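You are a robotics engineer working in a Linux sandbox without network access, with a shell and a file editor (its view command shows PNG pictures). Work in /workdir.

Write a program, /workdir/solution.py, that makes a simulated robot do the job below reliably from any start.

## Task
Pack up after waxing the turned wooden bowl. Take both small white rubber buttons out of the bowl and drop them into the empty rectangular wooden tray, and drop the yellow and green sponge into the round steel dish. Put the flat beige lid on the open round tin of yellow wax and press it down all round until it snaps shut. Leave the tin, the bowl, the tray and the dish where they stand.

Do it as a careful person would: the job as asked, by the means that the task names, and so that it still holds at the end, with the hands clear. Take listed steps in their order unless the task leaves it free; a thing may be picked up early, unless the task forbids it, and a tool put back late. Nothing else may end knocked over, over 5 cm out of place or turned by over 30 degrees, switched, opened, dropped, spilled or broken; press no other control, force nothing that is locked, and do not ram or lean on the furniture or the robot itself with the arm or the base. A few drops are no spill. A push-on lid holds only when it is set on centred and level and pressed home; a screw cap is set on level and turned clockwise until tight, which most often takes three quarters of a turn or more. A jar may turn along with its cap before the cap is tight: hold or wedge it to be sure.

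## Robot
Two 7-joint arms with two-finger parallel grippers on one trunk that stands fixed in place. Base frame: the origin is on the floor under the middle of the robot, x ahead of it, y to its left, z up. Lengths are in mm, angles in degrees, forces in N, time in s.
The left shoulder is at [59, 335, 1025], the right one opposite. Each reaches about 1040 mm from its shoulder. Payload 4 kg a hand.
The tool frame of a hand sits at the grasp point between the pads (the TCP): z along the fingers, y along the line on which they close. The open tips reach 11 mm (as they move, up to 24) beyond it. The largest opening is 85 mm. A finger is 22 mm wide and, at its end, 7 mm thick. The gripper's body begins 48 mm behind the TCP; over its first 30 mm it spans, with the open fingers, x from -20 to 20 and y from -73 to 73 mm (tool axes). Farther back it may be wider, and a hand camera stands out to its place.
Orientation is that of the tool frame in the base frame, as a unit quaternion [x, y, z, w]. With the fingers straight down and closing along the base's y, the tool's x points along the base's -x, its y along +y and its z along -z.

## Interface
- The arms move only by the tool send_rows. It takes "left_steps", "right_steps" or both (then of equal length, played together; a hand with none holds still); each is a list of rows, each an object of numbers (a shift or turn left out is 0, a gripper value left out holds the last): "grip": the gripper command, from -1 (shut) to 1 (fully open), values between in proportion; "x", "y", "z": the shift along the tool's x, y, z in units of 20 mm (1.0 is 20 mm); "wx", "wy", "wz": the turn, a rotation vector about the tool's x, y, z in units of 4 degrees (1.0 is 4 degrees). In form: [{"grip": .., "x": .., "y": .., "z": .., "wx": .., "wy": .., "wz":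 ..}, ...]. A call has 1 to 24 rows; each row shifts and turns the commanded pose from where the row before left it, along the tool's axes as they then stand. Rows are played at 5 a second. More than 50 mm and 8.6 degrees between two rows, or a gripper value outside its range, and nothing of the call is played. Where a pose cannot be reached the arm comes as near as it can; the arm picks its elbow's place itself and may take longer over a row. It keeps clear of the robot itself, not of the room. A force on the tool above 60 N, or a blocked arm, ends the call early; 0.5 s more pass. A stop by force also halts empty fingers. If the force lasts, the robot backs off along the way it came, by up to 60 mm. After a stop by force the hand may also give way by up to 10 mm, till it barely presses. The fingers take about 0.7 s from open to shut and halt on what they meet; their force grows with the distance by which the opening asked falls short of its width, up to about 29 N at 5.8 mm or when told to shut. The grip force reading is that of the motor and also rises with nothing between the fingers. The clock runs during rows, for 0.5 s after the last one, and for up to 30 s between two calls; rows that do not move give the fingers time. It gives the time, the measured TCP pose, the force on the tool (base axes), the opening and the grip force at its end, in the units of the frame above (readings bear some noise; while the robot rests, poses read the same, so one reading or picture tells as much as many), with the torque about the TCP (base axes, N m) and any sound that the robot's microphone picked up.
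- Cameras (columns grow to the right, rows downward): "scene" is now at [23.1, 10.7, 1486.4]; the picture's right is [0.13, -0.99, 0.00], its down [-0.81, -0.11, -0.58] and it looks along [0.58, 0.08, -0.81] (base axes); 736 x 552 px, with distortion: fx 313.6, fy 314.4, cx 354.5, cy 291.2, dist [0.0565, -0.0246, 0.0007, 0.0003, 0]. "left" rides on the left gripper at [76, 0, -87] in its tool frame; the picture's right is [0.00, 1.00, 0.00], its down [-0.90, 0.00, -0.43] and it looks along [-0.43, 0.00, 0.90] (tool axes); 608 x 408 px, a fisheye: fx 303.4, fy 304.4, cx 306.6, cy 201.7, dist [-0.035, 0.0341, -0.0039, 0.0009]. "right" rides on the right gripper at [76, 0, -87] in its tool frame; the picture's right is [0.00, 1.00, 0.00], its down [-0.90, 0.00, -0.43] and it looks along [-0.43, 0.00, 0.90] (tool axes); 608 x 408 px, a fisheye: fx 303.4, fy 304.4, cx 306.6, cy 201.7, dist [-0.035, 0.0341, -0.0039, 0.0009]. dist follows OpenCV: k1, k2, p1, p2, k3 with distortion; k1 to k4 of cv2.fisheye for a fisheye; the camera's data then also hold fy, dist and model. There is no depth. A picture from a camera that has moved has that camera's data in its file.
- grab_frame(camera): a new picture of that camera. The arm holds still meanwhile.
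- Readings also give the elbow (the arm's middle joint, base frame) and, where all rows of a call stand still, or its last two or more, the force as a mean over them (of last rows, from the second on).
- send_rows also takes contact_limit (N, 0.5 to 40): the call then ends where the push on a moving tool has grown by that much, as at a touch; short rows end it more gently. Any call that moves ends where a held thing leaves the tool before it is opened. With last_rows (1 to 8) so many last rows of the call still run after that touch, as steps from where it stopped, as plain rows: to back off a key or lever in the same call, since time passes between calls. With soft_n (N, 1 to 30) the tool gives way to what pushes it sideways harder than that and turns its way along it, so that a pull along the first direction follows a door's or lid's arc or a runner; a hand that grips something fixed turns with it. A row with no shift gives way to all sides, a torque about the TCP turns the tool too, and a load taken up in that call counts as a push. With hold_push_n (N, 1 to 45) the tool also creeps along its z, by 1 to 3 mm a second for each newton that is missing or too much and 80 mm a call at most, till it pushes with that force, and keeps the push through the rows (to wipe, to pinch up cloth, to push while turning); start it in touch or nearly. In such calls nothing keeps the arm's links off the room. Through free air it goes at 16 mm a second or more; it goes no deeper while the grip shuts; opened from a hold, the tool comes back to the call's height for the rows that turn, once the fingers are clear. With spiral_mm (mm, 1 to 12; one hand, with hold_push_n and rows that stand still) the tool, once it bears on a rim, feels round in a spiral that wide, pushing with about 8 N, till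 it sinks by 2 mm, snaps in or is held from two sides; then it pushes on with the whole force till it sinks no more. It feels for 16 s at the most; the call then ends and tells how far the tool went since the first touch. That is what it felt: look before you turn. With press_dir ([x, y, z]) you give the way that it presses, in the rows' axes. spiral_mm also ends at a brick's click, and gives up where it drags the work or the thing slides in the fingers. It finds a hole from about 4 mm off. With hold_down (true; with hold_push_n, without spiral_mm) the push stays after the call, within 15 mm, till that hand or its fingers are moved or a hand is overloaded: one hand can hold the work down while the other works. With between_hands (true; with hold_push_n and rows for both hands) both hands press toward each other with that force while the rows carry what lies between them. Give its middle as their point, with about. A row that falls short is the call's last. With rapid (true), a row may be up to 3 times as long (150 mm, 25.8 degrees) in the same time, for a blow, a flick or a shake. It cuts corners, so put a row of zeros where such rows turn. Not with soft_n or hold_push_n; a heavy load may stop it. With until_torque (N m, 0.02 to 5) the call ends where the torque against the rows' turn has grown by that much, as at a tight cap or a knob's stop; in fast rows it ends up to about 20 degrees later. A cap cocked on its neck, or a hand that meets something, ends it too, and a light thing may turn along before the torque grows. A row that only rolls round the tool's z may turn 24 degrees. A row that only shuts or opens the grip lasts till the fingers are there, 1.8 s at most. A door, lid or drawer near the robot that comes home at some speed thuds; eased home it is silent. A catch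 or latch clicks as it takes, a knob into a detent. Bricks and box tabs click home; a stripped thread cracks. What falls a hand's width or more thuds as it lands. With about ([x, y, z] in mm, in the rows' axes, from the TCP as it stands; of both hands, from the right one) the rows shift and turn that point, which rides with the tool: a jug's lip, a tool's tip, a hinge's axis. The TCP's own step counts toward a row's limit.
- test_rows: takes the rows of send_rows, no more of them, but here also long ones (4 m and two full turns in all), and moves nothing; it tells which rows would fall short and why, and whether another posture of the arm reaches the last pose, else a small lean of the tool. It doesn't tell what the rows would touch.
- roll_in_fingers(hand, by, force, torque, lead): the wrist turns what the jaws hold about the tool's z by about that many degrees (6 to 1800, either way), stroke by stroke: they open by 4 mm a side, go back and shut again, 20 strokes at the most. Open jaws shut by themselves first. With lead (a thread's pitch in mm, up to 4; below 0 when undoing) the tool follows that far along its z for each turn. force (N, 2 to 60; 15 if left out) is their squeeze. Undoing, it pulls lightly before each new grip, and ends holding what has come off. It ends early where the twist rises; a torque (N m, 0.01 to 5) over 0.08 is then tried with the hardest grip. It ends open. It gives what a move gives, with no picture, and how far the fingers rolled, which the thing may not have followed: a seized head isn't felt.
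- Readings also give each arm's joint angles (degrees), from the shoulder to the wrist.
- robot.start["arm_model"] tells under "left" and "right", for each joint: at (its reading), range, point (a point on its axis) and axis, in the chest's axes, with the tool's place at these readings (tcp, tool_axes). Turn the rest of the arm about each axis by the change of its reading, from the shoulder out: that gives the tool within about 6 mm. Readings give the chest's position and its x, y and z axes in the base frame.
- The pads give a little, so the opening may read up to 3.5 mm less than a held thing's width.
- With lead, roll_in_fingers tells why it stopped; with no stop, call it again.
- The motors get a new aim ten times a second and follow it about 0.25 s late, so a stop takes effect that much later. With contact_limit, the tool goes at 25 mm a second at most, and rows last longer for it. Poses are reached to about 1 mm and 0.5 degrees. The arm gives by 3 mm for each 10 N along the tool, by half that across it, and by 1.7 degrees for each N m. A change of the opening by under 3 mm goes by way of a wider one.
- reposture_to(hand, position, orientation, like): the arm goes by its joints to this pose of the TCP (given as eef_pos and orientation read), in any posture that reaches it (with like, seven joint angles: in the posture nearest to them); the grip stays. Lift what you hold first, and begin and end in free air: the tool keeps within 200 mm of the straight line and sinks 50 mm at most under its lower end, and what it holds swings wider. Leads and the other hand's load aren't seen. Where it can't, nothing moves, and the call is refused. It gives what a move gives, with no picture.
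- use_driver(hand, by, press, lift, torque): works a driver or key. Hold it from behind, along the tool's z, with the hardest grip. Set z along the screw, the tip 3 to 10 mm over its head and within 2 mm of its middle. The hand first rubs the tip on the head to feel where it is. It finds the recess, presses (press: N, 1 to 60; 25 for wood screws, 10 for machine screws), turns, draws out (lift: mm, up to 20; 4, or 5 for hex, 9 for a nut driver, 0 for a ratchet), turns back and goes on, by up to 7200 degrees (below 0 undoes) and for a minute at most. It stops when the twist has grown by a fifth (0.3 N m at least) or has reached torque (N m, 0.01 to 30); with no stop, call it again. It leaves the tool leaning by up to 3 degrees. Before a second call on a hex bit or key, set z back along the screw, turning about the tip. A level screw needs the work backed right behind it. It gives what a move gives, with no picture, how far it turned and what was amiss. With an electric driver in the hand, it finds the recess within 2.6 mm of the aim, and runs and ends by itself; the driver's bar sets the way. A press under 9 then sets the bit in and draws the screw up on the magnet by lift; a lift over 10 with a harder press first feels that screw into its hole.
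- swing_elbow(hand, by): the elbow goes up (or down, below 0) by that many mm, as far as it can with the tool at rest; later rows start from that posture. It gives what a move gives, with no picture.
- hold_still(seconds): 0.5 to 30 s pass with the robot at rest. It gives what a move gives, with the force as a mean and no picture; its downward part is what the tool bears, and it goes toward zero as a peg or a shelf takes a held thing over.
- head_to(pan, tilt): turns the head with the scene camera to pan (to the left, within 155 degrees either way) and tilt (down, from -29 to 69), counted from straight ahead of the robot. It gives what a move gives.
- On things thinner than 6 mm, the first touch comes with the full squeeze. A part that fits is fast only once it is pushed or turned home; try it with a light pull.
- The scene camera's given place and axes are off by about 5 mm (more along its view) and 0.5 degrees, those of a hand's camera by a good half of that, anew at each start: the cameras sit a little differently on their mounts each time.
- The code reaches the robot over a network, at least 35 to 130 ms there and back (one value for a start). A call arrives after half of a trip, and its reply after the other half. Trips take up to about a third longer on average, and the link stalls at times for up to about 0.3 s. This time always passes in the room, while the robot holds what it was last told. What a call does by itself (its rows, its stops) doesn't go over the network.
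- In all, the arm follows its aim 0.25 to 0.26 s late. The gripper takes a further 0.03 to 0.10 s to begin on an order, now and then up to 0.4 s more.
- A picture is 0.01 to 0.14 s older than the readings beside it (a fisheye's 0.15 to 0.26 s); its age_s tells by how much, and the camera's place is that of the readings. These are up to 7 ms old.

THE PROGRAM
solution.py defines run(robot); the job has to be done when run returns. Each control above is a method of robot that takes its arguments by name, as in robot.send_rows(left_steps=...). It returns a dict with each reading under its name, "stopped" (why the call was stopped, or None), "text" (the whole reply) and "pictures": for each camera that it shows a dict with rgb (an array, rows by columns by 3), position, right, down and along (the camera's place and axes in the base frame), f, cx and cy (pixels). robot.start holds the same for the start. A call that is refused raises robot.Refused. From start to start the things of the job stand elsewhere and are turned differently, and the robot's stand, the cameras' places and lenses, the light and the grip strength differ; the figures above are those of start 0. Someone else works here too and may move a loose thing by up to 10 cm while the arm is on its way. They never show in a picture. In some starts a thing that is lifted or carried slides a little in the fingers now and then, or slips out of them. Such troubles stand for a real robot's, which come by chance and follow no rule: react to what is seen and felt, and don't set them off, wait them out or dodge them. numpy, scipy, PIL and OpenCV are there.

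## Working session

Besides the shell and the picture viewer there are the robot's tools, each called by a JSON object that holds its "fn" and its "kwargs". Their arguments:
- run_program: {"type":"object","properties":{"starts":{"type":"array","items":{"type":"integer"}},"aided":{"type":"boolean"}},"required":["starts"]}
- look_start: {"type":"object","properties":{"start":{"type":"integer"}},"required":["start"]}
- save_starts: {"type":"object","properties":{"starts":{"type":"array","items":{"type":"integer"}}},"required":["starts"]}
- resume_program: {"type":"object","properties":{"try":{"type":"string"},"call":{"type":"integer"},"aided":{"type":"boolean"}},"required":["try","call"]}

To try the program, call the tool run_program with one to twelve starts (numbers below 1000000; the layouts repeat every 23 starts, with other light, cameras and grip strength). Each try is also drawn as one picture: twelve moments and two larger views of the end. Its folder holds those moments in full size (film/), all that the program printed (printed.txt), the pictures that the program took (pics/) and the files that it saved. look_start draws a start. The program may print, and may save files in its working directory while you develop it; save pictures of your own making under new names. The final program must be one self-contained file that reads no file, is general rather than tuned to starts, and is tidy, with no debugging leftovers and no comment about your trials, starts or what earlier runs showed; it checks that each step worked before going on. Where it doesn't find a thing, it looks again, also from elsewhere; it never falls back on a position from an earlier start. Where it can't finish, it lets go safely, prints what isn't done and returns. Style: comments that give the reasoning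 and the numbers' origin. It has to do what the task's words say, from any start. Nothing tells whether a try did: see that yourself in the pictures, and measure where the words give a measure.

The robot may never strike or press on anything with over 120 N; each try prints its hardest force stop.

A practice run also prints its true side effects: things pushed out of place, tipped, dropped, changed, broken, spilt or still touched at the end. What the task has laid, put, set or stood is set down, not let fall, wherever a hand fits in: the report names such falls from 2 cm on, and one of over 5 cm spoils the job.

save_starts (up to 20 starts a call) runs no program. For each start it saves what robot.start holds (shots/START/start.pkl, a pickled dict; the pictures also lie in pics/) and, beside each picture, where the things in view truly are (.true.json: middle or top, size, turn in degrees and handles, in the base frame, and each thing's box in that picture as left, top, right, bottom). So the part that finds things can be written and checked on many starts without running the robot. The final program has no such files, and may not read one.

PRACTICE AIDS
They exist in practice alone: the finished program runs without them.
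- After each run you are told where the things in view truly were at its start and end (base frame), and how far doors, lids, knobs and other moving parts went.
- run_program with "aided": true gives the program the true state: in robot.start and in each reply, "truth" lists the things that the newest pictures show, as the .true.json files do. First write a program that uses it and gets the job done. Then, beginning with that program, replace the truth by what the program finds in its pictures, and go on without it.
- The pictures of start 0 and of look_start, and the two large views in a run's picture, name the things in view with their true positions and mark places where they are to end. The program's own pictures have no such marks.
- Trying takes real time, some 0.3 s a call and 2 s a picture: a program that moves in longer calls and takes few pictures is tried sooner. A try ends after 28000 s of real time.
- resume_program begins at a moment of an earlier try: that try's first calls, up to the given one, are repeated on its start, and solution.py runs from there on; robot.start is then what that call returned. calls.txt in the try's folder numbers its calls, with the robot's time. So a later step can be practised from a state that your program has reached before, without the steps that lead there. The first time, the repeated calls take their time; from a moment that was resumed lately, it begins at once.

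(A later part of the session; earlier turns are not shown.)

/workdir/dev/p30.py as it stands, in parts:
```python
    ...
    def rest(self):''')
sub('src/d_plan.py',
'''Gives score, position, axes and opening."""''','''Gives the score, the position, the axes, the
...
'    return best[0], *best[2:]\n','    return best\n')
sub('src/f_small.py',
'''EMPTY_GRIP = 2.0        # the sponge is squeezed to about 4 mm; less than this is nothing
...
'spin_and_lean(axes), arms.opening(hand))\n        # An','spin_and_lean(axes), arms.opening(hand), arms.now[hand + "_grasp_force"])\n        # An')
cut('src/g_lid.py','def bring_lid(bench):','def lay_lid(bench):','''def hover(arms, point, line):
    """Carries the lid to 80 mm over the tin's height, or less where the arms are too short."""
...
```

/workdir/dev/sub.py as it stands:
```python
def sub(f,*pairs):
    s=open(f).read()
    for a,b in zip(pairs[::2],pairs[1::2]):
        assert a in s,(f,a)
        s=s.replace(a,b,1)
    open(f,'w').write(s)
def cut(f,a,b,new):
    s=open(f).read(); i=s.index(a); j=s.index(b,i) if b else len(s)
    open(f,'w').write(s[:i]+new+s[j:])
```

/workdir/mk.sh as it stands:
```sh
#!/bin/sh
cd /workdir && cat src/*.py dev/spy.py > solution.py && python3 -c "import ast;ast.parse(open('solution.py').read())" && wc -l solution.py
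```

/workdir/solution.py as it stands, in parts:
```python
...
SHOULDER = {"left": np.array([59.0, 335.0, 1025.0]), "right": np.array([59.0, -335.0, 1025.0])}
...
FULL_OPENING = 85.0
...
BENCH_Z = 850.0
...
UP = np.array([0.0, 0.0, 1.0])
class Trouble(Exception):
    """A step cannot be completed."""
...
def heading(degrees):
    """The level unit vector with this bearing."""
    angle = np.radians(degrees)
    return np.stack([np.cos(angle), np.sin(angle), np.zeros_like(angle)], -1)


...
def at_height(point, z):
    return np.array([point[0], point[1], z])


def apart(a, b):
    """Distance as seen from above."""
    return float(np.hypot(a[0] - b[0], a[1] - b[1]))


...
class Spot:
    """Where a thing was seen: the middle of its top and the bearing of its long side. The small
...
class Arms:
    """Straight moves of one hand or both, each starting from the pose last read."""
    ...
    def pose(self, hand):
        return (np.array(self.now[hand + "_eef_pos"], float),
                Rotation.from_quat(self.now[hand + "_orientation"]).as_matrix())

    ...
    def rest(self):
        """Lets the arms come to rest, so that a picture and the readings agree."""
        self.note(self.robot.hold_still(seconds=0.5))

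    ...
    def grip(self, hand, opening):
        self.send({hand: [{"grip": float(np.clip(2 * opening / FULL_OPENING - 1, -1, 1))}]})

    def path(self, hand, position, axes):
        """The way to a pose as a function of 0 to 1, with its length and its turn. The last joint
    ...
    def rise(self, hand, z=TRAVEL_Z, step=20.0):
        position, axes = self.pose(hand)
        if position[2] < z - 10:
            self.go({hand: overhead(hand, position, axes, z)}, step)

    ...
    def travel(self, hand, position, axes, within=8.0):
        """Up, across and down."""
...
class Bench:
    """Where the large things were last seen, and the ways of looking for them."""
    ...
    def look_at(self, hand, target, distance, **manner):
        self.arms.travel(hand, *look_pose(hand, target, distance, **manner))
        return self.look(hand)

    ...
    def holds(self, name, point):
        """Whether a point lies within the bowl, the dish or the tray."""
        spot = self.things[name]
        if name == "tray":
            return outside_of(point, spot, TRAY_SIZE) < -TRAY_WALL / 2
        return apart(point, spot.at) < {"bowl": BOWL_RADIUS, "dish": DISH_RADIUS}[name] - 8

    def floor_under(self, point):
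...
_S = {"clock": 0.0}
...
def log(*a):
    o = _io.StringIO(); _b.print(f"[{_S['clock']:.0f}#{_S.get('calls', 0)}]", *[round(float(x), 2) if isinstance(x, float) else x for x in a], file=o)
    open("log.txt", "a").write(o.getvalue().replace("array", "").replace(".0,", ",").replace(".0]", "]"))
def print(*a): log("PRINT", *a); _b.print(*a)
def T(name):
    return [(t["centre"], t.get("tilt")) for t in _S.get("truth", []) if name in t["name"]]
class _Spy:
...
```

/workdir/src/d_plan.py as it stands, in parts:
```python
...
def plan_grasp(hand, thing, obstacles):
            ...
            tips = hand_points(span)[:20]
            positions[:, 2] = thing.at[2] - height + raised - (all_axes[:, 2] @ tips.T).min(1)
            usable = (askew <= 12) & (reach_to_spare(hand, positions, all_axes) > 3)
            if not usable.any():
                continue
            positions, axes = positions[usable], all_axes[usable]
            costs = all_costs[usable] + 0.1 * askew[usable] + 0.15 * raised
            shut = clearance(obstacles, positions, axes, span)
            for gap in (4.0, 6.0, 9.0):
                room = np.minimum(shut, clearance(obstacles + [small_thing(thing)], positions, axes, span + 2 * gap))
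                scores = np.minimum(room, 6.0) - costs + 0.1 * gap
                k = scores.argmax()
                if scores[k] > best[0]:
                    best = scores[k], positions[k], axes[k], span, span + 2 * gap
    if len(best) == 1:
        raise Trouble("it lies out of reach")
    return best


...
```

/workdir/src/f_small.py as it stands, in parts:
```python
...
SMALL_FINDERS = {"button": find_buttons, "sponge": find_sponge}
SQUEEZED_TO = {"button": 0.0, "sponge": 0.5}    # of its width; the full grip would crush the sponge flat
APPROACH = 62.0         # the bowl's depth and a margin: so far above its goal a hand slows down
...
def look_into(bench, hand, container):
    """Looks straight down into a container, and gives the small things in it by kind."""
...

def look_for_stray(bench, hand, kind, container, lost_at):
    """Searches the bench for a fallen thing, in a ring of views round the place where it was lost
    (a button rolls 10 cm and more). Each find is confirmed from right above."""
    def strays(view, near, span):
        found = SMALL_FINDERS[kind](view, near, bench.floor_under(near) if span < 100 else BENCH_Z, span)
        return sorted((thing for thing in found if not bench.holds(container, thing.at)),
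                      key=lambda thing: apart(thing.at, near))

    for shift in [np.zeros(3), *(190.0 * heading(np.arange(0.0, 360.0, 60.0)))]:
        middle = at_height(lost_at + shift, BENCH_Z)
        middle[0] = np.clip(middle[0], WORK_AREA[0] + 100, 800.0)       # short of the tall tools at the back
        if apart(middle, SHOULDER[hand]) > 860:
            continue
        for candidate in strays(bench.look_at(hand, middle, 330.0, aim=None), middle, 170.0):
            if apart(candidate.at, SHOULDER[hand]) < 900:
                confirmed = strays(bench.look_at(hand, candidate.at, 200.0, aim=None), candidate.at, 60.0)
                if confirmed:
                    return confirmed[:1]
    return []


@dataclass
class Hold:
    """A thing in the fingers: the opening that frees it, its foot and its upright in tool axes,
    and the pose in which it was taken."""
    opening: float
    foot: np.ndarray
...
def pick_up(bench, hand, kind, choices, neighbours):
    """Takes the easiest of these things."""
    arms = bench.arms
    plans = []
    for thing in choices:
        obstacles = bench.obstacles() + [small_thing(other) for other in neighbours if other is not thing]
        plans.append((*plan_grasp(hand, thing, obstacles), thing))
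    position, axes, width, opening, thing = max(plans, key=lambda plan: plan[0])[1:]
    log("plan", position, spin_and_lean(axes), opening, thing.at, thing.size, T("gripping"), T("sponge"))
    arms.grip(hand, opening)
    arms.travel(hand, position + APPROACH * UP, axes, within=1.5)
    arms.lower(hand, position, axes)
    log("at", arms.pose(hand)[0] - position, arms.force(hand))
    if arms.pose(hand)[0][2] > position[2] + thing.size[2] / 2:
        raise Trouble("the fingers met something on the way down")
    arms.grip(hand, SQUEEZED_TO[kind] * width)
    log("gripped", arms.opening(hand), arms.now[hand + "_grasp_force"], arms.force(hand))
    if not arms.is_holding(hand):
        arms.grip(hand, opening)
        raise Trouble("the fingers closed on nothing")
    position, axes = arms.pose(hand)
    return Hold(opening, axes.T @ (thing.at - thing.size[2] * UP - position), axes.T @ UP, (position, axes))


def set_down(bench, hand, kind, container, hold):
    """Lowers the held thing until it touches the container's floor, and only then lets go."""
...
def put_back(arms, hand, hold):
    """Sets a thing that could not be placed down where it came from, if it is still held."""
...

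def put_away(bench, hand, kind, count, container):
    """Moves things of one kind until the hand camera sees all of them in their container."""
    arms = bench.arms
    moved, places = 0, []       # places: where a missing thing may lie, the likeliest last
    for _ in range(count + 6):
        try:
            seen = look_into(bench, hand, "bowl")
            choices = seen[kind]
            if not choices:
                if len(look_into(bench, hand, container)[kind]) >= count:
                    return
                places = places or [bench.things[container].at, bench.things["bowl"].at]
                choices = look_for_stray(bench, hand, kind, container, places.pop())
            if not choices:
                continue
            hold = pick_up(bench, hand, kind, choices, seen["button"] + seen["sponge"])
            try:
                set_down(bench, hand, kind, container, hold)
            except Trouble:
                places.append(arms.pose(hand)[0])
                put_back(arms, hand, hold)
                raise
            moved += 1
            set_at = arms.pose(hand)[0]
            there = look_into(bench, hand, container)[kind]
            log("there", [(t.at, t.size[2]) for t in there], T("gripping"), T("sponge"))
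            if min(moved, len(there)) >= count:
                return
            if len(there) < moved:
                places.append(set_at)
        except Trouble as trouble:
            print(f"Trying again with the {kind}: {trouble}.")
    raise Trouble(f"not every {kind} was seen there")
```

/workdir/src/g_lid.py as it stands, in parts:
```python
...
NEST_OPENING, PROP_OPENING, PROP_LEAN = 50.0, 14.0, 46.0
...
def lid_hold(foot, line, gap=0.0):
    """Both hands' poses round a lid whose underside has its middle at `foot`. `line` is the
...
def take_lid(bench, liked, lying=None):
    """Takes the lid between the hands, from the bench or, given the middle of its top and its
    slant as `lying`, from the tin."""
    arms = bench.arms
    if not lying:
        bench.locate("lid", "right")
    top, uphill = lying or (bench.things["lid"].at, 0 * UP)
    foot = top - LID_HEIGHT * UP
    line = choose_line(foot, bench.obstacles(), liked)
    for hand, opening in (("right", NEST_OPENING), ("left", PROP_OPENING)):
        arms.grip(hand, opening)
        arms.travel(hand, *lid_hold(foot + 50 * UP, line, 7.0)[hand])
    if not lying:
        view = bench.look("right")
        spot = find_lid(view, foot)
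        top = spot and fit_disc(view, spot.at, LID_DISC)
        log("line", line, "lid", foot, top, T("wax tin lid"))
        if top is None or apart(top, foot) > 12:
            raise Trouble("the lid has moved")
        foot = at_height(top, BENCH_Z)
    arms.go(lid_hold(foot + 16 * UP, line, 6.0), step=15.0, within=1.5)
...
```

```bash
cd /workdir; cat > dev/p35.py <<'E'
import sys; sys.path.insert(0,'dev')
from sub import *
cut('src/f_small.py','def look_for_stray(','@dataclass','''def look_for_stray(bench, hand, kind, container, lost_at):
    """Searches the bench for a fallen thing, in a ring of views round the place where it was lost
    (a button rolls 10 cm and more). A find has to show again from right above and at a slant,
    which a lamp's gleam on the floor does not."""
    back = bench.things["bowl"].at[0] + 60      # tall tools stand further back

    def strays(near, distance, span, **manner):
        view = bench.look_at(hand, near, distance, **manner)
        found = FALLEN_FINDERS[kind](view, near, bench.floor_under(near) if span < 100 else BENCH_Z, span)
        return sorted((thing for thing in found if not bench.holds(container, thing.at) and thing.at[0] < back
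                       and apart(thing.at, SHOULDER[hand]) < 900), key=lambda thing: apart(thing.at, near))

    for shift in [np.zeros(3), *(170.0 * heading(np.arange(0.0, 360.0, 60.0)))]:
        middle = at_height(lost_at + shift, BENCH_Z)
        middle[0] = np.clip(middle[0], back - 260, back - 20)
        if apart(middle, SHOULDER[hand]) > 860:
            continue
        for find in strays(middle, 320.0, 160.0, aim=None):
            above = [thing for thing in strays(find.at, 200.0, 70.0, aim=None) if apart(thing.at, find.at) < 25]
            log("  find", find.at, above and above[0].at)
            if above and any(apart(thing.at, above[0].at) < 22 for thing in strays(above[0].at, 200.0, 70.0, lean=40.0)):
                return above[:1]
    return []


''')
sub('src/f_small.py','''SQUEEZED_TO =''','''FALLEN_FINDERS = {"button": find_fallen_buttons, "sponge": find_sponge}
SQUEEZED_TO =''',
'''    return Hold(opening, axes.T''','''    return Hold(max(width, arms.opening(hand)) + 14, axes.T''')
cut('src/f_small.py','def put_away(',None,'''def put_away(bench, hand, kind, count, container):
    """Moves things of one kind until the hand camera sees all of them in their container."""
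    arms = bench.arms
    moved, places = 0, []       # places: where a missing thing may lie, the likeliest last
    for _ in range(count + 6):
        try:
            seen = look_into(bench, hand, "bowl")
            choices = seen[kind]
            if not choices:
                if len(look_into(bench, hand, container)[kind]) >= count:
                    return
                places = places or [bench.things[container].at, bench.things["bowl"].at]
            while places and not choices:
                choices = look_for_stray(bench, hand, kind, container, places.pop())
            if not choices:
                break
            hold = pick_up(bench, hand, kind, choices, seen["button"] + seen["sponge"])
            try:
                set_down(bench, hand, kind, container, hold)
            except Trouble:
                put_back(arms, hand, hold)
                raise
            moved += 1
            there = look_into(bench, hand, container)[kind]
            log("there", [(t.at, t.size[2]) for t in there], T("gripping"), T("sponge"))
            if min(moved, len(there)) >= count:
                return
        except Trouble as trouble:
            print(f"Trying again with the {kind}: {trouble}.")
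            places = (places or [bench.things[name].at for name in (container, "bowl") if name in bench.things])
            places.append(arms.pose(hand)[0])
    raise Trouble(f"not every {kind} was seen there")
''')
sub('src/d_plan.py','for gap in (4.0, 6.0, 9.0):','for gap in (4.0, 6.0, 9.0, min(22.0, (FULL_OPENING - span) / 2)):',
'- costs + 0.1 * gap','- costs + 0.1 * min(gap, 9.0) + 0.01 * gap')
sub('src/g_lid.py','''    for hand, opening in (("right", NEST_OPENING), ("left", PROP_OPENING)):
        arms.grip(hand, opening)
        arms.travel(hand, *lid_hold(foot + 50 * UP, line, 7.0)[hand])
''','''    # The left hand comes down well out, to pass the right hand's camera.
    for hand, opening, gap in (("right", NEST_OPENING, 7.0), ("left", PROP_OPENING, 50.0)):
        arms.grip(hand, opening)
        arms.travel(hand, *lid_hold(foot + 50 * UP, line, gap)[hand])
''')
E
python3 dev/p35.py; ./mk.sh; cat >> solution.py <<'E'

def run(robot):
    robot = _Spy(robot); arms = Arms(robot); bench = Bench(arms)
    bench.things = {"bowl": Spot(np.array([750., 100, 913])), "tray": Spot(np.array([622., 559, 876]), -78.), "tin": Spot(np.array([617., -145, 939])), "blank": Spot(np.array([630., -150, 915]))}
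    bench.mounts["left"] = MOUNT
    p, a = arms.pose("left"); foot = a.T @ (np.array([728., 130, 857]) - p)
    for h in (30, 70, 30, 70, 30, 70, 30, 70, 130, 130, 130):
        arms.rise("left"); p, a = arms.pose("left")
        at = np.array([720., 340, 850 + h]); 
        arms.travel("left", at - a @ foot, a)
        arms.grip("left", 60); arms.rest(); arms.rest(); t0 = _S["clock"]
        s = look_for_stray(bench, "left", "button", "tray", at)
        b = [np.array(t[0]) for t in T("gripping") if apart(t[0], (772, 130)) > 5]
        print(h, "went", [round(apart(x, at)) for x in b], b, "seen", s and s[0].at, "s", round(_S["clock"] - t0))
        if not s: return
        try: foot = pick_up(bench, "left", "button", s, []).foot
        except Trouble as t: print(t); return
E
grep "mount left" runs/030_start20/log.txt; python3 - <<'E'
import re
l=[x for x in open('/workdir/runs/030_start20/log.txt') if 'mount left' in x][0]
m=re.search(r'left \[(.*?)\]',l).group(1).split()
open('/workdir/solution.py','a').write('MOUNT=np.array([%s])\n'%','.join(m))
E
```

```text
1377 solution.py
[46#23] mount left [ 0.1  0.9 -3.5  0.1 -0.  -0.4] [ 616.7 -145.6  939. ] 0.17 [([617, -145, 927], 0)]
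```

{"fn": "resume_program", "kwargs": {"try": "030_start20", "call": 38, "aided": true}}

```text
start 20: the program ran to its end; ended at 280 s after 156 calls; force stops 0; side effects: none; picture: runs/032_start20/film.png
truly, at the start (base frame, mm): tin of beeswax polish middle [617.0, -145.0, 927.0], turned 110.0 degrees; rubber gripping button middle [728.0, 130.0, 874.0], turned -90.0 degrees; button tray middle [622.0, 559.0, 863.0], turned -78.0 degrees; rubber gripping button middle [772.0, 130.0, 874.0], turned -90.0 degrees; waxing sponge middle [750.0, 82.0, 870.0]; steel parts dish middle [824.0, -152.0, 873.0], turned 168.0 degrees; cherry bowl blank middle [630.0, -150.0, 882.0], turned -90.0 degrees; turned cherry bowl middle [750.0, 100.0, 882.0], turned -90.0 degrees
truly, at the end (base frame, mm): tin of beeswax polish middle [617.0, -145.0, 927.0], turned 110.0 degrees; rubber gripping button middle [718.0, 339.0, 859.0], turned -60.0 degrees; button tray middle [622.0, 559.0, 863.0], turned -78.0 degrees; rubber gripping button middle [772.0, 130.0, 874.0], turned -90.0 degrees; waxing sponge middle [750.0, 82.0, 870.0]; steel parts dish middle [824.0, -152.0, 873.0], turned 168.0 degrees; undrilled plywood strip middle [782.0, 570.0, 858.0], turned -88.0 degrees; undrilled plywood strip middle [784.0, 574.0, 873.0], turned -93.0 degrees; undrilled plywood strip middle [786.0, 578.0, 888.0], turned -85.0 degrees; sanding block middle [935.0, 350.0, 865.0], turned -86.0 degrees; fixings drawer middle [679.0, 590.0, 719.0], slid to 0.0 (shut 0.0, open 330.0); turned cherry bowl middle [750.0, 100.0, 882.0], turned -90.0 degrees; drill table middle [994.0, 631.0, 1003.0], slid to 0.0 (shut 0.0, open 32.0); drilled plywood strip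 middle [600.0, -600.0, 858.0], turned -90.0 degrees; tool drawer middle [679.0, 50.0, 719.0], slid to 0.0 (shut 0.0, open 330.0); third plywood jaw middle [959.0, 85.0, 935.0], slid to 0.0 (shut 0.0, open 18.0)
truly, parts that move: tool drawer slides from 0 (shut) to 330 (open) mm: 0 at the start, 0 to 0 on the way, 0 at the end; third plywood jaw slides from 0 (shut) to 18 (open) mm: 0 at the start, 0 to 0 on the way, 0 at the end; fourth plywood jaw slides from 0 (shut) to 18 (open) mm: -0 at the start, -0 to -0 on the way, -0 at the end; second plywood jaw slides from 0 (shut) to 18 (open) mm: 0 at the start, 0 to 0 on the way, 0 at the end; fixings drawer slides from 0 (shut) to 330 (open) mm: 0 at the start, 0 to 0 on the way, 0 at the end; drill table slides from 0 (shut) to 32 (open) mm: 0 at the start, 0 to 0 on the way, 0 at the end; drill stop button slides from 0 (shut) to 3 (open) mm: -0 at the start, -0 to -0 on the way, -0 at the end; drill spindle turns from 0 (shut) to 360 (open) degrees: 0 at the start, 0 to 0 on the way, 0 at the end
30 went [1] [array([719., 340., 867.])] seen [720.5 335.3 869. ] s 15
70 went [48] [array([723., 292., 859.])] seen [723. 291. 869.] s 13
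30 went [31] [array([723., 309., 859.])] seen [723. 308. 869.] s 14
70 went [32] [array([719., 308., 859.])] seen [720. 307. 869.] s 13
30 went [24] [array([721., 316., 859.])] seen [721. 315. 869.] s 14
70 went [84] [array([721., 424., 859.])] seen [722. 423. 869.] s 15
the fingers closed on nothing
```

```bash
cd /workdir && ./mk.sh && wc -l src/*.py solution.py && cat src/a_head.py src/b_vision.py
```

```text
1377 solution.py
   100 src/a_head.py
   349 src/b_vision.py
   156 src/c_motion.py
   121 src/d_plan.py
   122 src/e_bench.py
   153 src/f_small.py
   302 src/g_lid.py
    32 src/z_run.py
  1377 solution.py
  2712 total
"""Pack up after waxing the bowl: buttons to the tray, sponge to the dish, lid on the tin.

The head camera finds the things roughly; the hand cameras measure each one again just before it
is used, as things may be moved meanwhile. The lid is wider than a gripper opens, so it is carried
between both hands. Lengths are in mm, angles in degrees, forces in N, all in the base frame.
"""
import itertools
import re
from dataclasses import dataclass

import cv2
import numpy as np
from scipy import ndimage
from scipy.optimize import least_squares
from scipy.spatial.transform import Rotation

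# ---- The robot (from its description and its arm model) ----
HANDS = ("left", "right")
SHOULDER = {"left": np.array([59.0, 335.0, 1025.0]), "right": np.array([59.0, -335.0, 1025.0])}
WRIST_TO_TCP = 310.0
WRIST_REACH = 716.0      # upper arm 421 + forearm 314, less what keeps the elbow bent by 25 degrees
CAMERA_AT = np.array([76.0, 0.0, -87.0])
CAMERA_PITCH = 25.5      # a hand camera looks this far inward of the tool's z
FINGER_HALF_WIDTH, FINGER_END = 11.0, 7.0
FULL_OPENING = 85.0

# ---- The bench and the things on it (measured sizes; heights are above the floor) ----
BENCH_Z = 850.0
WORK_AREA = (400.0, 1020.0, -620.0, 760.0)   # x and y limits of what the two arms can reach
BOWL_RADIUS, BOWL_RIM_Z = 101.0, BENCH_Z + 63
BOWL_INSIDE = ([45, 60, 70, 77, 85, 93], BENCH_Z + np.array([7, 12, 18, 24, 39, 63]))   # radii, heights
DISH_RADIUS, DISH_RIM_Z = 75.0, BENCH_Z + 45
DISH_INSIDE = ([45, 57, 67, 71], BENCH_Z + np.array([4, 6, 35, 45]))
TRAY_SIZE, TRAY_WALL, TRAY_RIM_Z, TRAY_FLOOR_Z = (170.0, 110.0), 8.0, BENCH_Z + 26, BENCH_Z + 5
BLANK_RADIUS, BLANK_TOP_Z = 80.0, BENCH_Z + 65   # the wooden block under the tin
TIN_TOP_Z = BLANK_TOP_Z + 23
WAX_RADIUS, WAX_Z = 43.6, TIN_TOP_Z + 1
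LID_RADIUS, LID_HEIGHT = 47.0, 10.0
LID_ON_Z = TIN_TOP_Z + 4     # the lid's top once its skirt has slipped over the tin's neck
BUTTON_WIDTH, BUTTON_HEIGHT = 19.0, 34.0
SPONGE_SIZE = (54.0, 40.0, 26.0)
TRAVEL_Z = TIN_TOP_Z + 62   # a TCP this high clears everything in the work area, with its load
SWING_Z = TRAVEL_Z + 50     # a move by the joints may sink by 50 mm

UP = np.array([0.0, 0.0, 1.0])


class Trouble(Exception):
    """A step cannot be completed."""


# ================================ Geometry ================================

def heading(degrees):
    """The level unit vector with this bearing."""
    angle = np.radians(degrees)
    return np.stack([np.cos(angle), np.sin(angle), np.zeros_like(angle)], -1)


def bearing(vector):
    return float(np.degrees(np.arctan2(vector[1], vector[0])))


def wrap(degrees, period=360.0):
    return (degrees + period / 2) % period - period / 2


def turn(rotation_vector):
    return Rotation.from_rotvec(rotation_vector, degrees=True).as_matrix()


def at_height(point, z):
    return np.array([point[0], point[1], z])


def apart(a, b):
    """Distance as seen from above."""
    return float(np.hypot(a[0] - b[0], a[1] - b[1]))


def attitude(spin, lean=(0.0, 0.0, 0.0)):
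    """Tool axes: fingers down, camera toward the bearing `spin`, then the tips swung out along
    the level vector `lean`, whose length is the angle."""
    upright = np.column_stack([heading(spin), heading(spin - 90), -UP])
    return turn(np.cross(lean, UP)) @ upright


def spin_and_lean(axes):
    lean = np.degrees(np.arccos(np.clip(-axes[2, 2], -1, 1))) * heading(bearing(axes[:, 2]))
    return bearing(turn(np.cross(UP, lean)) @ axes[:, 0]), lean


def tip_reach(opening):
    """How far the fingertips stand beyond the TCP; measured by touching the bench."""
    return float(np.interp(opening, [0, 20, 30, 50, 70, 85], [23.8, 23.9, 23.4, 20.8, 16.2, 10.8]))


def reach_to_spare(hand, position, axes):
    return WRIST_REACH - np.linalg.norm(position - WRIST_TO_TCP * axes[..., 2] - SHOULDER[hand], axis=-1)


# ================================ Seeing ================================

@dataclass
class Spot:
    """Where a thing was seen: the middle of its top and the bearing of its long side. The small
    things also get their length, width and height as they lie."""
    at: np.ndarray
    yaw: float = 0.0
    size: tuple = ()


class View:
    """One picture with its camera model. `mount` corrects the camera's stated place: a shift
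    and a turn, both in the camera's own axes."""

    def __init__(self, picture, mount=np.zeros(6), grey=None):
        self.picture = picture
        self.rgb = np.asarray(picture["rgb"], np.float32)
        self.correct(mount)
        self.grey = self.bench_colour(grey)

    def correct(self, mount):
        stated = np.column_stack([self.picture[k] for k in ("right", "down", "along")])
        self.eye = np.asarray(self.picture["position"], float) + stated @ mount[:3]
        self.axes = stated @ turn(mount[3:])

    def pixels(self, points):
        p, k = self.picture, self.picture["dist"]
        x, y, z = np.moveaxis((np.asarray(points, float) - self.eye) @ self.axes, -1, 0)
        if p["model"] == "fisheye":
            r = np.hypot(x, y) + 1e-9
            angle = np.minimum(np.arctan2(r, z), 1.4)
            scale = angle * np.polyval([k[3], k[2], k[1], k[0], 1], angle ** 2) / r
            u, v = x * scale, y * scale
        else:
            x, y = x / np.maximum(z, 1.0), y / np.maximum(z, 1.0)
            r2 = np.minimum(x * x + y * y, 2.5)     # the polynomial folds back outside the picture
            scale = np.polyval([k[4], k[1], k[0], 1], r2)
            u = x * scale + 2 * k[2] * x * y + k[3] * (r2 + 2 * x * x)
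            v = y * scale + k[2] * (r2 + 2 * y * y) + 2 * k[3] * x * y
        return np.stack([p["cx"] + p["f"] * u, p["cy"] + p["fy"] * v], -1)

    def on_level(self, pixels, z):
        """The points at height z that these pixels show."""
        p = self.picture
        matrix = np.array([[p["f"], 0, p["cx"]], [0, p["fy"], p["cy"]], [0, 0, 1.0]])
        undo = cv2.fisheye.undistortPoints if p["model"] == "fisheye" else cv2.undistortPoints
        flat = undo(np.asarray(pixels, float).reshape(-1, 1, 2), matrix, np.asarray(p["dist"], float))
        rays = np.column_stack([flat[:, 0], np.ones(len(flat))]) @ self.axes.T
        return self.eye + rays * ((z - self.eye[2]) / rays[:, 2])[:, None]

    def sample(self, points):
        """The colours seen toward a 2D array of points; black outside the picture."""
        uv = self.pixels(points).astype(np.float32)
        return cv2.remap(self.rgb, uv[..., 0], uv[..., 1], cv2.INTER_LINEAR)

    def bench_colour(self, earlier):
        """The grey bench top is the white balance: it is the commonest nearly neutral colour.
        Where little of it shows, the same camera's earlier value serves."""
        colours = self.sample(level_grid(WORK_AREA, BENCH_Z, 5.0)).reshape(-1, 3)
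        colours = colours[(colours.min(1) > 55) & (colours.max(1) < 235)]
        tints = np.log(colours[:, :2] / colours[:, 1:])
        bins = np.arange(-0.2, 0.21, 0.02)
        counts = ndimage.gaussian_filter(np.histogram2d(*tints.T, bins=bins)[0], 1.0)
        commonest = bins[list(np.unravel_index(counts.argmax(), counts.shape))] + 0.01
        bench = colours[np.linalg.norm(tints - commonest, axis=1) < 0.05]
        if len(bench) >= 1000:
            return np.median(bench, axis=0)
        return np.full(3, 140.0) if earlier is None else earlier


def level_grid(area, z, step):
    x, y = np.meshgrid(np.arange(area[0], area[1], step), np.arange(area[2], area[3], step), indexing="ij")
    return np.stack([x, y, np.full_like(x, z)], -1)


class Tints:
    """Materials at some points of a view, told apart by log colour ratios against the bench.
    Measured (red/green, green/blue): cherry wood 0.35, 0.42; wax 0.17, 0.7; lid and tray 0.09,
    0.32; scouring side of the sponge -0.5, 0.38; steel and white rubber about 0, 0.1. The black
    fingers have a log brightness under -1."""

    def __init__(self, view, points):
        self.points = points
        colour = view.sample(points)
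        r, g, b = np.moveaxis(np.log((colour + 1) / view.grey), -1, 0)
        r = np.where(colour[..., 0] > 247, np.maximum(r, g + 0.05), r)      # red is the first to be clipped
        self.red, self.yellow, self.light = red, yellow, light = r - g, g - b, g
        self.lit = light > -1.0
        self.wood = self.lit & (red > 0.22) & (yellow > 0.22) & (yellow < red + 0.3)
        # A lamp's sheen makes the wax both brighter and paler.
        palest = np.where(colour[..., 1] > 240, 0.24, np.interp(light, [0.05, 0.3], [0.45, 0.24]))
        self.wax = (light > -0.35) & (red > -0.02) & (red < 0.28) & (yellow > palest)
        self.beige = (light > -0.7) & (red > -0.02) & (red < 0.19) & (yellow > 0.19) & (yellow < 0.5)
        self.green = (light > -1.4) & (red < -0.25) & (yellow > 0.15)
        self.foam = self.lit & (red > -0.05) & (red < 0.32) & (yellow > red + 0.45)
        self.neutral = self.lit & (red > -0.15) & (red < 0.15) & (yellow > -0.15) & (yellow < 0.24)
        self.bench = (light > -0.7) & (abs(red) < 0.07) & (abs(yellow) < 0.09)


def top_view(view, z, near=None, span=240.0, step=2.0):
    """The picture laid flat at height z: round `near`, or over the whole work area."""
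    area = WORK_AREA if near is None else (near[0] - span, near[0] + span, near[1] - span, near[1] + span)
    return Tints(view, level_grid(area, z, step))


def offsets(radius, step=2.0):
    line = np.arange(-np.ceil(radius / step), np.ceil(radius / step) + 1) * step
    return np.meshgrid(line, line, indexing="ij")


def weigh(values, weights):
    """At every cell, the sum of `values` by the `weights` laid there."""
    return cv2.filter2D(values.astype(np.float32), -1, weights.astype(np.float32), borderType=cv2.BORDER_CONSTANT)


def share(values, shape):
    return weigh(values, shape / shape.sum())


def best_cell(flat, scores, enough, yaw=0.0):
    cell = np.unravel_index(scores.argmax(), scores.shape)
    return Spot(flat.points[cell].copy(), yaw) if scores[cell] >= enough else None


def round_patch(material, inner, radius, unwanted=None):
    """Scores a ring of the material, from `inner` to `radius`, with nothing unwanted (by default,
    more of the same) just outside."""
    r = np.hypot(*offsets(radius + 14))
    return (share(material, (r >= inner) & (r <= radius))
            - share(material if unwanted is None else unwanted, (r > radius) & (r <= radius + 14)))


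def find_bowl(view, near=None):
    flat = top_view(view, BOWL_RIM_Z, near)
    return best_cell(flat, round_patch(flat.wood, 0.8 * BOWL_RADIUS, BOWL_RADIUS), 0.55)


def find_tin(view, near=None):
    """A disc of wax with the wood of its block showing round it."""
    flat = top_view(view, WAX_Z, near)
    r = np.hypot(*offsets(WAX_RADIUS + 24))
    on_wood = share(flat.wood, (r > WAX_RADIUS + 4) & (r < WAX_RADIUS + 24)) > 0.2
    return best_cell(flat, round_patch(flat.wax, 0, WAX_RADIUS) * on_wood, 0.65)


def find_blank(view, near):
    flat = top_view(view, BLANK_TOP_Z, near, 150.0)
    return best_cell(flat, round_patch(flat.wood | flat.wax, 0.7 * BLANK_RADIUS, BLANK_RADIUS), 0.55)


def find_lid(view, near=None, on_tin=False):
    """The lid shines, so its tint runs from the tray's to the wax's. Until it is on the tin, a
    disc with wood round it is the wax."""
    flat = top_view(view, LID_ON_Z if on_tin else BENCH_Z + LID_HEIGHT, near)
    brass = flat.beige | flat.wax
    unwanted = brass if on_tin else brass | flat.wood
    return best_cell(flat, round_patch(brass, 0.6 * LID_RADIUS, LID_RADIUS, unwanted), 0.65)


def find_tray(view, near=None):
    flat = top_view(view, TRAY_RIM_Z, near)
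    x, y = offsets(np.hypot(*TRAY_SIZE) / 2 + 16)
    best = None
    for yaw in np.arange(0.0, 180.0, 4.0):
        c, s, _ = heading(yaw)
        outside = np.maximum(abs(c * x + s * y) - TRAY_SIZE[0] / 2, abs(c * y - s * x) - TRAY_SIZE[1] / 2)
        scores = (share(flat.beige, (outside <= 0) & (outside > -24))
                  - share(flat.beige, (outside > 0) & (outside <= 12)))
        if best is None or scores.max() > best[0].max():
            best = scores, yaw
    return best_cell(flat, best[0], 0.52, best[1])


def find_dish(view, near=None):
    """Steel has the bench's colour, so the dish is known by its outline: edges that run along a
    circle of its size, with a colourless wall inside them that is darker than the bench."""
    flat = top_view(view, DISH_RIM_Z, near)
    gx, gy = (ndimage.gaussian_filter(flat.light, 0.8, order=order) for order in ((1, 0), (0, 1)))
    strength = gx ** 2 + gy ** 2 + 0.015 ** 2       # weaker slopes than this are grain
    x, y = offsets(DISH_RADIUS + 2)
    r = np.hypot(x, y) + 1e-6
    rim = abs(r - DISH_RADIUS) <= 2.0
    outline = sum(weigh(g / strength, rim * n / r ** 2 / rim.sum())
                  for g, n in ((gx * gx - gy * gy, x * x - y * y), (2 * gx * gy, 2 * x * y)))
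    wall = share(flat.neutral & (flat.light < -0.12), (r > DISH_RADIUS - 16) & (r < DISH_RADIUS - 3))
    return best_cell(flat, outline * (wall > 0.4), 0.5)


FINDERS = {"bowl": find_bowl, "tin": find_tin, "lid": find_lid, "tray": find_tray, "dish": find_dish}


# A level disc is given by its visible radius and the mix of red, green and blue that sets it off
# best: the wax from the tin's white rim, the lid from both the bench and the wood.
WAX_DISC, LID_DISC = (WAX_RADIUS, (0.0, 1.0, -1.0)), (45.75, (-1.0, 2.0, -1.0))


def rim_pixels(view, centre, disc, slack):
    """Pixels on the outline of a disc. Along spokes, the outline is where the disc's tint falls
    off fastest; spokes that meet a dark finger are left out."""
    radius, mix = disc
    radii = np.arange(radius - slack - 3, radius + slack + 3, 0.2)
    spokes = centre + heading(np.arange(0.0, 360.0, 2.0))[:, None] * radii[None, :, None]
    colour = view.sample(spokes) / view.grey
    tint = colour @ mix
    fall = -ndimage.gaussian_filter1d(tint, 2.5, axis=1, order=1)
    index, edge = np.arange(len(spokes)), 15 + fall[:, 15:-15].argmax(1)
    inside, outside = tint[index, edge - 12], tint[index, edge + 12]
    good = (inside > 0.1) & (outside < 0.7 * inside) & (colour[index, edge + 12, 1] > 0.27)
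    return view.pixels(spokes[index, edge][good])


def fit_disc(view, guess, disc):
    """The middle of a level disc at a known height, to a fraction of a pixel. None if under a
    third of its outline shows."""
    centre = np.array(guess, float)
    for slack in (7.0, 3.0):
        pixels = rim_pixels(view, centre, disc, slack)
        if len(pixels) < 60:
            return None
        points = view.on_level(pixels, centre[2])[:, :2]
        fit = least_squares(lambda x: np.linalg.norm(points - x[:2], axis=1) - x[2], [*centre[:2], disc[0]],
                            loss="cauchy", f_scale=0.3)
        centre = at_height(fit.x, centre[2])
    return centre if np.median(abs(fit.fun)) < 0.6 and abs(fit.x[2] - disc[0]) < 3.0 else None


def fit_lid(view, guess):
    """From close by, the lid's outline gives its height and its slant too. Returns the middle of
    its top and a level vector that points uphill, whose length is the slope; or None."""
    pose = np.array([*guess, 0.0, 0.0])
    for slack, levelling in ((8.0, 30.0), (5.0, 3.0), (4.0, 0.0)):     # the slant is let go by stages
        pixels = rim_pixels(view, pose[:3], LID_DISC, slack)
        if len(pixels) < 60:
            return None
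        rays = view.on_level(pixels, pose[2]) - view.eye

        def misfit(x):
            normal = UP - at_height(x[3:], 0.0)
            points = view.eye + rays * ((x[:3] - view.eye) @ normal / (rays @ normal))[:, None]
            return np.r_[np.linalg.norm(points - x[:3], axis=1) - LID_DISC[0], levelling * x[3:]]

        fit = least_squares(misfit, pose, loss="soft_l1" if levelling else "cauchy", f_scale=0.2,
                            x_scale=[1, 1, 1, 0.02, 0.02])
        pose = fit.x
    return (pose[:3], at_height(pose[3:], 0.0)) if np.median(abs(fit.fun)) < 0.4 else None


def fit_mount(views, centres):
    """A hand camera's true mounting from several views of the wax disc: only the right one makes
    all outlines meet in one circle. Its stated error (3 mm, 0.3 degrees) is a weak prior.
    Gives the mounting and how far the outlines still disagree."""
    outlines = [rim_pixels(view, centre, WAX_DISC, 3.0) for view, centre in zip(views, centres)]

    def misfit(x):
        errors = []
        for view, pixels in zip(views, outlines):
            view.correct(x[:6])
            errors.append(np.linalg.norm(view.on_level(pixels, WAX_Z)[:, :2] - x[6:8], axis=1) - x[8])
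        return np.concatenate(errors + [x[:3] / 6, x[3:6] / 0.6])

    fit = least_squares(misfit, np.r_[np.zeros(6), np.mean(centres, axis=0)[:2], WAX_RADIUS],
                        loss="soft_l1", f_scale=0.5)
    return fit.x[:6], at_height(fit.x[6:8], WAX_Z), float(np.sqrt(np.mean(fit.fun[:-6] ** 2)))


def morph(image, operation, radius):
    disc = np.hypot(*offsets(radius, 1.0)) <= radius
    return cv2.morphologyEx(image.astype(np.float32), operation, disc.astype(np.uint8))


def patches(mask, least, most):
    """The connected parts of a mask with an area between two bounds, each with a ring round it."""
    labels, _ = ndimage.label(mask)
    for label, area in enumerate(np.bincount(labels.ravel())):
        if label and least <= area <= most:
            away = ndimage.distance_transform_edt(labels != label)
            yield away == 0, (away > 3) & (away < 9)


def oblong(points):
    """Middle, length, width and bearing of the smallest rectangle round some level points."""
    middle, (a, b), angle = cv2.minAreaRect(points[:, :2].astype(np.float32))
    return at_height(middle, points[0, 2]), max(a, b), min(a, b), angle if a >= b else angle + 90


def find_sponge(view, near, floor_z, span=110.0):
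    """The sponge shows green from above, unless it has tumbled and shows its yellow foam."""
    flat = top_view(view, floor_z + SPONGE_SIZE[2], near, span, 1.0)
    for mask in (flat.green, flat.green | flat.foam):
        for patch, _ in patches(ndimage.binary_opening(mask, iterations=2), 800, 3400):
            middle, length, width, yaw = oblong(flat.points[patch])
            size = min(((SPONGE_SIZE[a], SPONGE_SIZE[b], SPONGE_SIZE[3 - a - b]) for a, b in ((0, 1), (0, 2), (1, 2))),
                       key=lambda s: np.hypot(s[0] - length, s[1] - width))
            if np.hypot(size[0] - length, size[1] - width) < 12:
                return [Spot(view.on_level(view.pixels(middle), floor_z + size[2])[0], yaw, size)]
    return []


def find_buttons(view, near, floor_z, span=110.0):
    """On wood a button is a spot less yellow than everything round it. From above, a standing one
    is round; a lying one shows 27 mm of rubber and head. A spot too large for one is two that touch."""
    flat = top_view(view, floor_z + BUTTON_WIDTH / 2, near, span, 1.0)
    pale = flat.lit & (abs(flat.red) < 0.2) & (flat.yellow > -0.2) & (flat.yellow < 0.3)
    mask = pale & (morph(flat.yellow, cv2.MORPH_BLACKHAT, 22) > 0.15)
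    found = []
    for patch, ring in patches(morph(morph(mask, cv2.MORPH_CLOSE, 3), cv2.MORPH_OPEN, 4), 170, 1100):
        if np.mean(flat.yellow[ring] > np.median(flat.yellow[patch]) + 0.12) < 0.85:
            continue
        whole = flat.points[patch]
        along = (whole - whole.mean(0)) @ heading(oblong(whole)[3])
        for points in ([whole] if len(whole) < 620 else [whole[along < 0], whole[along >= 0]]):
            spread, directions = np.linalg.eigh(np.cov(points[:, :2].T))
            width, length = 3.75 * np.sqrt(spread)      # between a disc's 4 and a rectangle's 3.46
            if not (11 < width < 25 and length < 40):
                continue
            size = (BUTTON_WIDTH, BUTTON_WIDTH, BUTTON_HEIGHT)
            size, seen_at = (size[::-1], 0.5) if length > 1.27 * width else (size, 0.7)
            middle = view.on_level(view.pixels(points.mean(0)), floor_z + seen_at * size[2])[0]
            found.append(Spot(at_height(middle, floor_z + size[2]), bearing(directions[:, 1]), size))
    return found


def find_fallen_buttons(view, near, floor_z, span):
    """On the grey bench a button is known by its pattern, at any bearing: 14 mm of bright rubber,
    a dark gap, and 8 mm of steel head. Buttons correlate with it by 0.6 to 0.85."""
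    flat = top_view(view, floor_z + BUTTON_WIDTH / 2, near, span, 1.0)
    light = np.clip(flat.light, -0.8, 0.6)
    x, y = offsets(28, 1.0)
    yaws, scores = np.arange(0.0, 360.0, 15.0), []
    for c, s, _ in heading(yaws):
        along, across = c * x + s * y, abs(c * y - s * x)
        window = (along > -12) & (along < 23) & (across < 14)
        pattern = (1.0 * ((abs(along) < 7) & (across < 9)) + 0.8 * ((abs(along - 15) < 4) & (across < 7.5))
                   - 0.3 * ((abs(along - 9) < 2) & (across > 3) & (across < 9)))
        pattern = window * (pattern - pattern[window].mean()) / pattern[window].std() / window.sum()
        spread = np.sqrt(share(light ** 2, window) - share(light, window) ** 2 + 0.06 ** 2)     # 0.06 is grain
        scores.append(weigh(light, pattern) / spread)
    pale = flat.lit & (abs(flat.red - 0.03) < 0.12) & (abs(flat.yellow - 0.1) < 0.18)
    clear_of_fingers = share(flat.light < -1.4, np.hypot(x, y) < 18) < 0.1
    best = np.max(scores, axis=0) * (share(pale, np.hypot(x, y) < 7) > 0.9) * clear_of_fingers
    found = []
    for i, j in np.argwhere((best > 0.5) & (best == ndimage.maximum_filter(best, 31))):
        yaw = yaws[np.argmax([score[i, j] for score in scores])]
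        found.append(Spot(at_height(flat.points[i, j] + 2 * heading(yaw), floor_z + BUTTON_WIDTH), yaw,
                          (BUTTON_HEIGHT, BUTTON_WIDTH, BUTTON_WIDTH)))
        found[-1].dbg = round(float(best[i, j]), 2)
    return found
```

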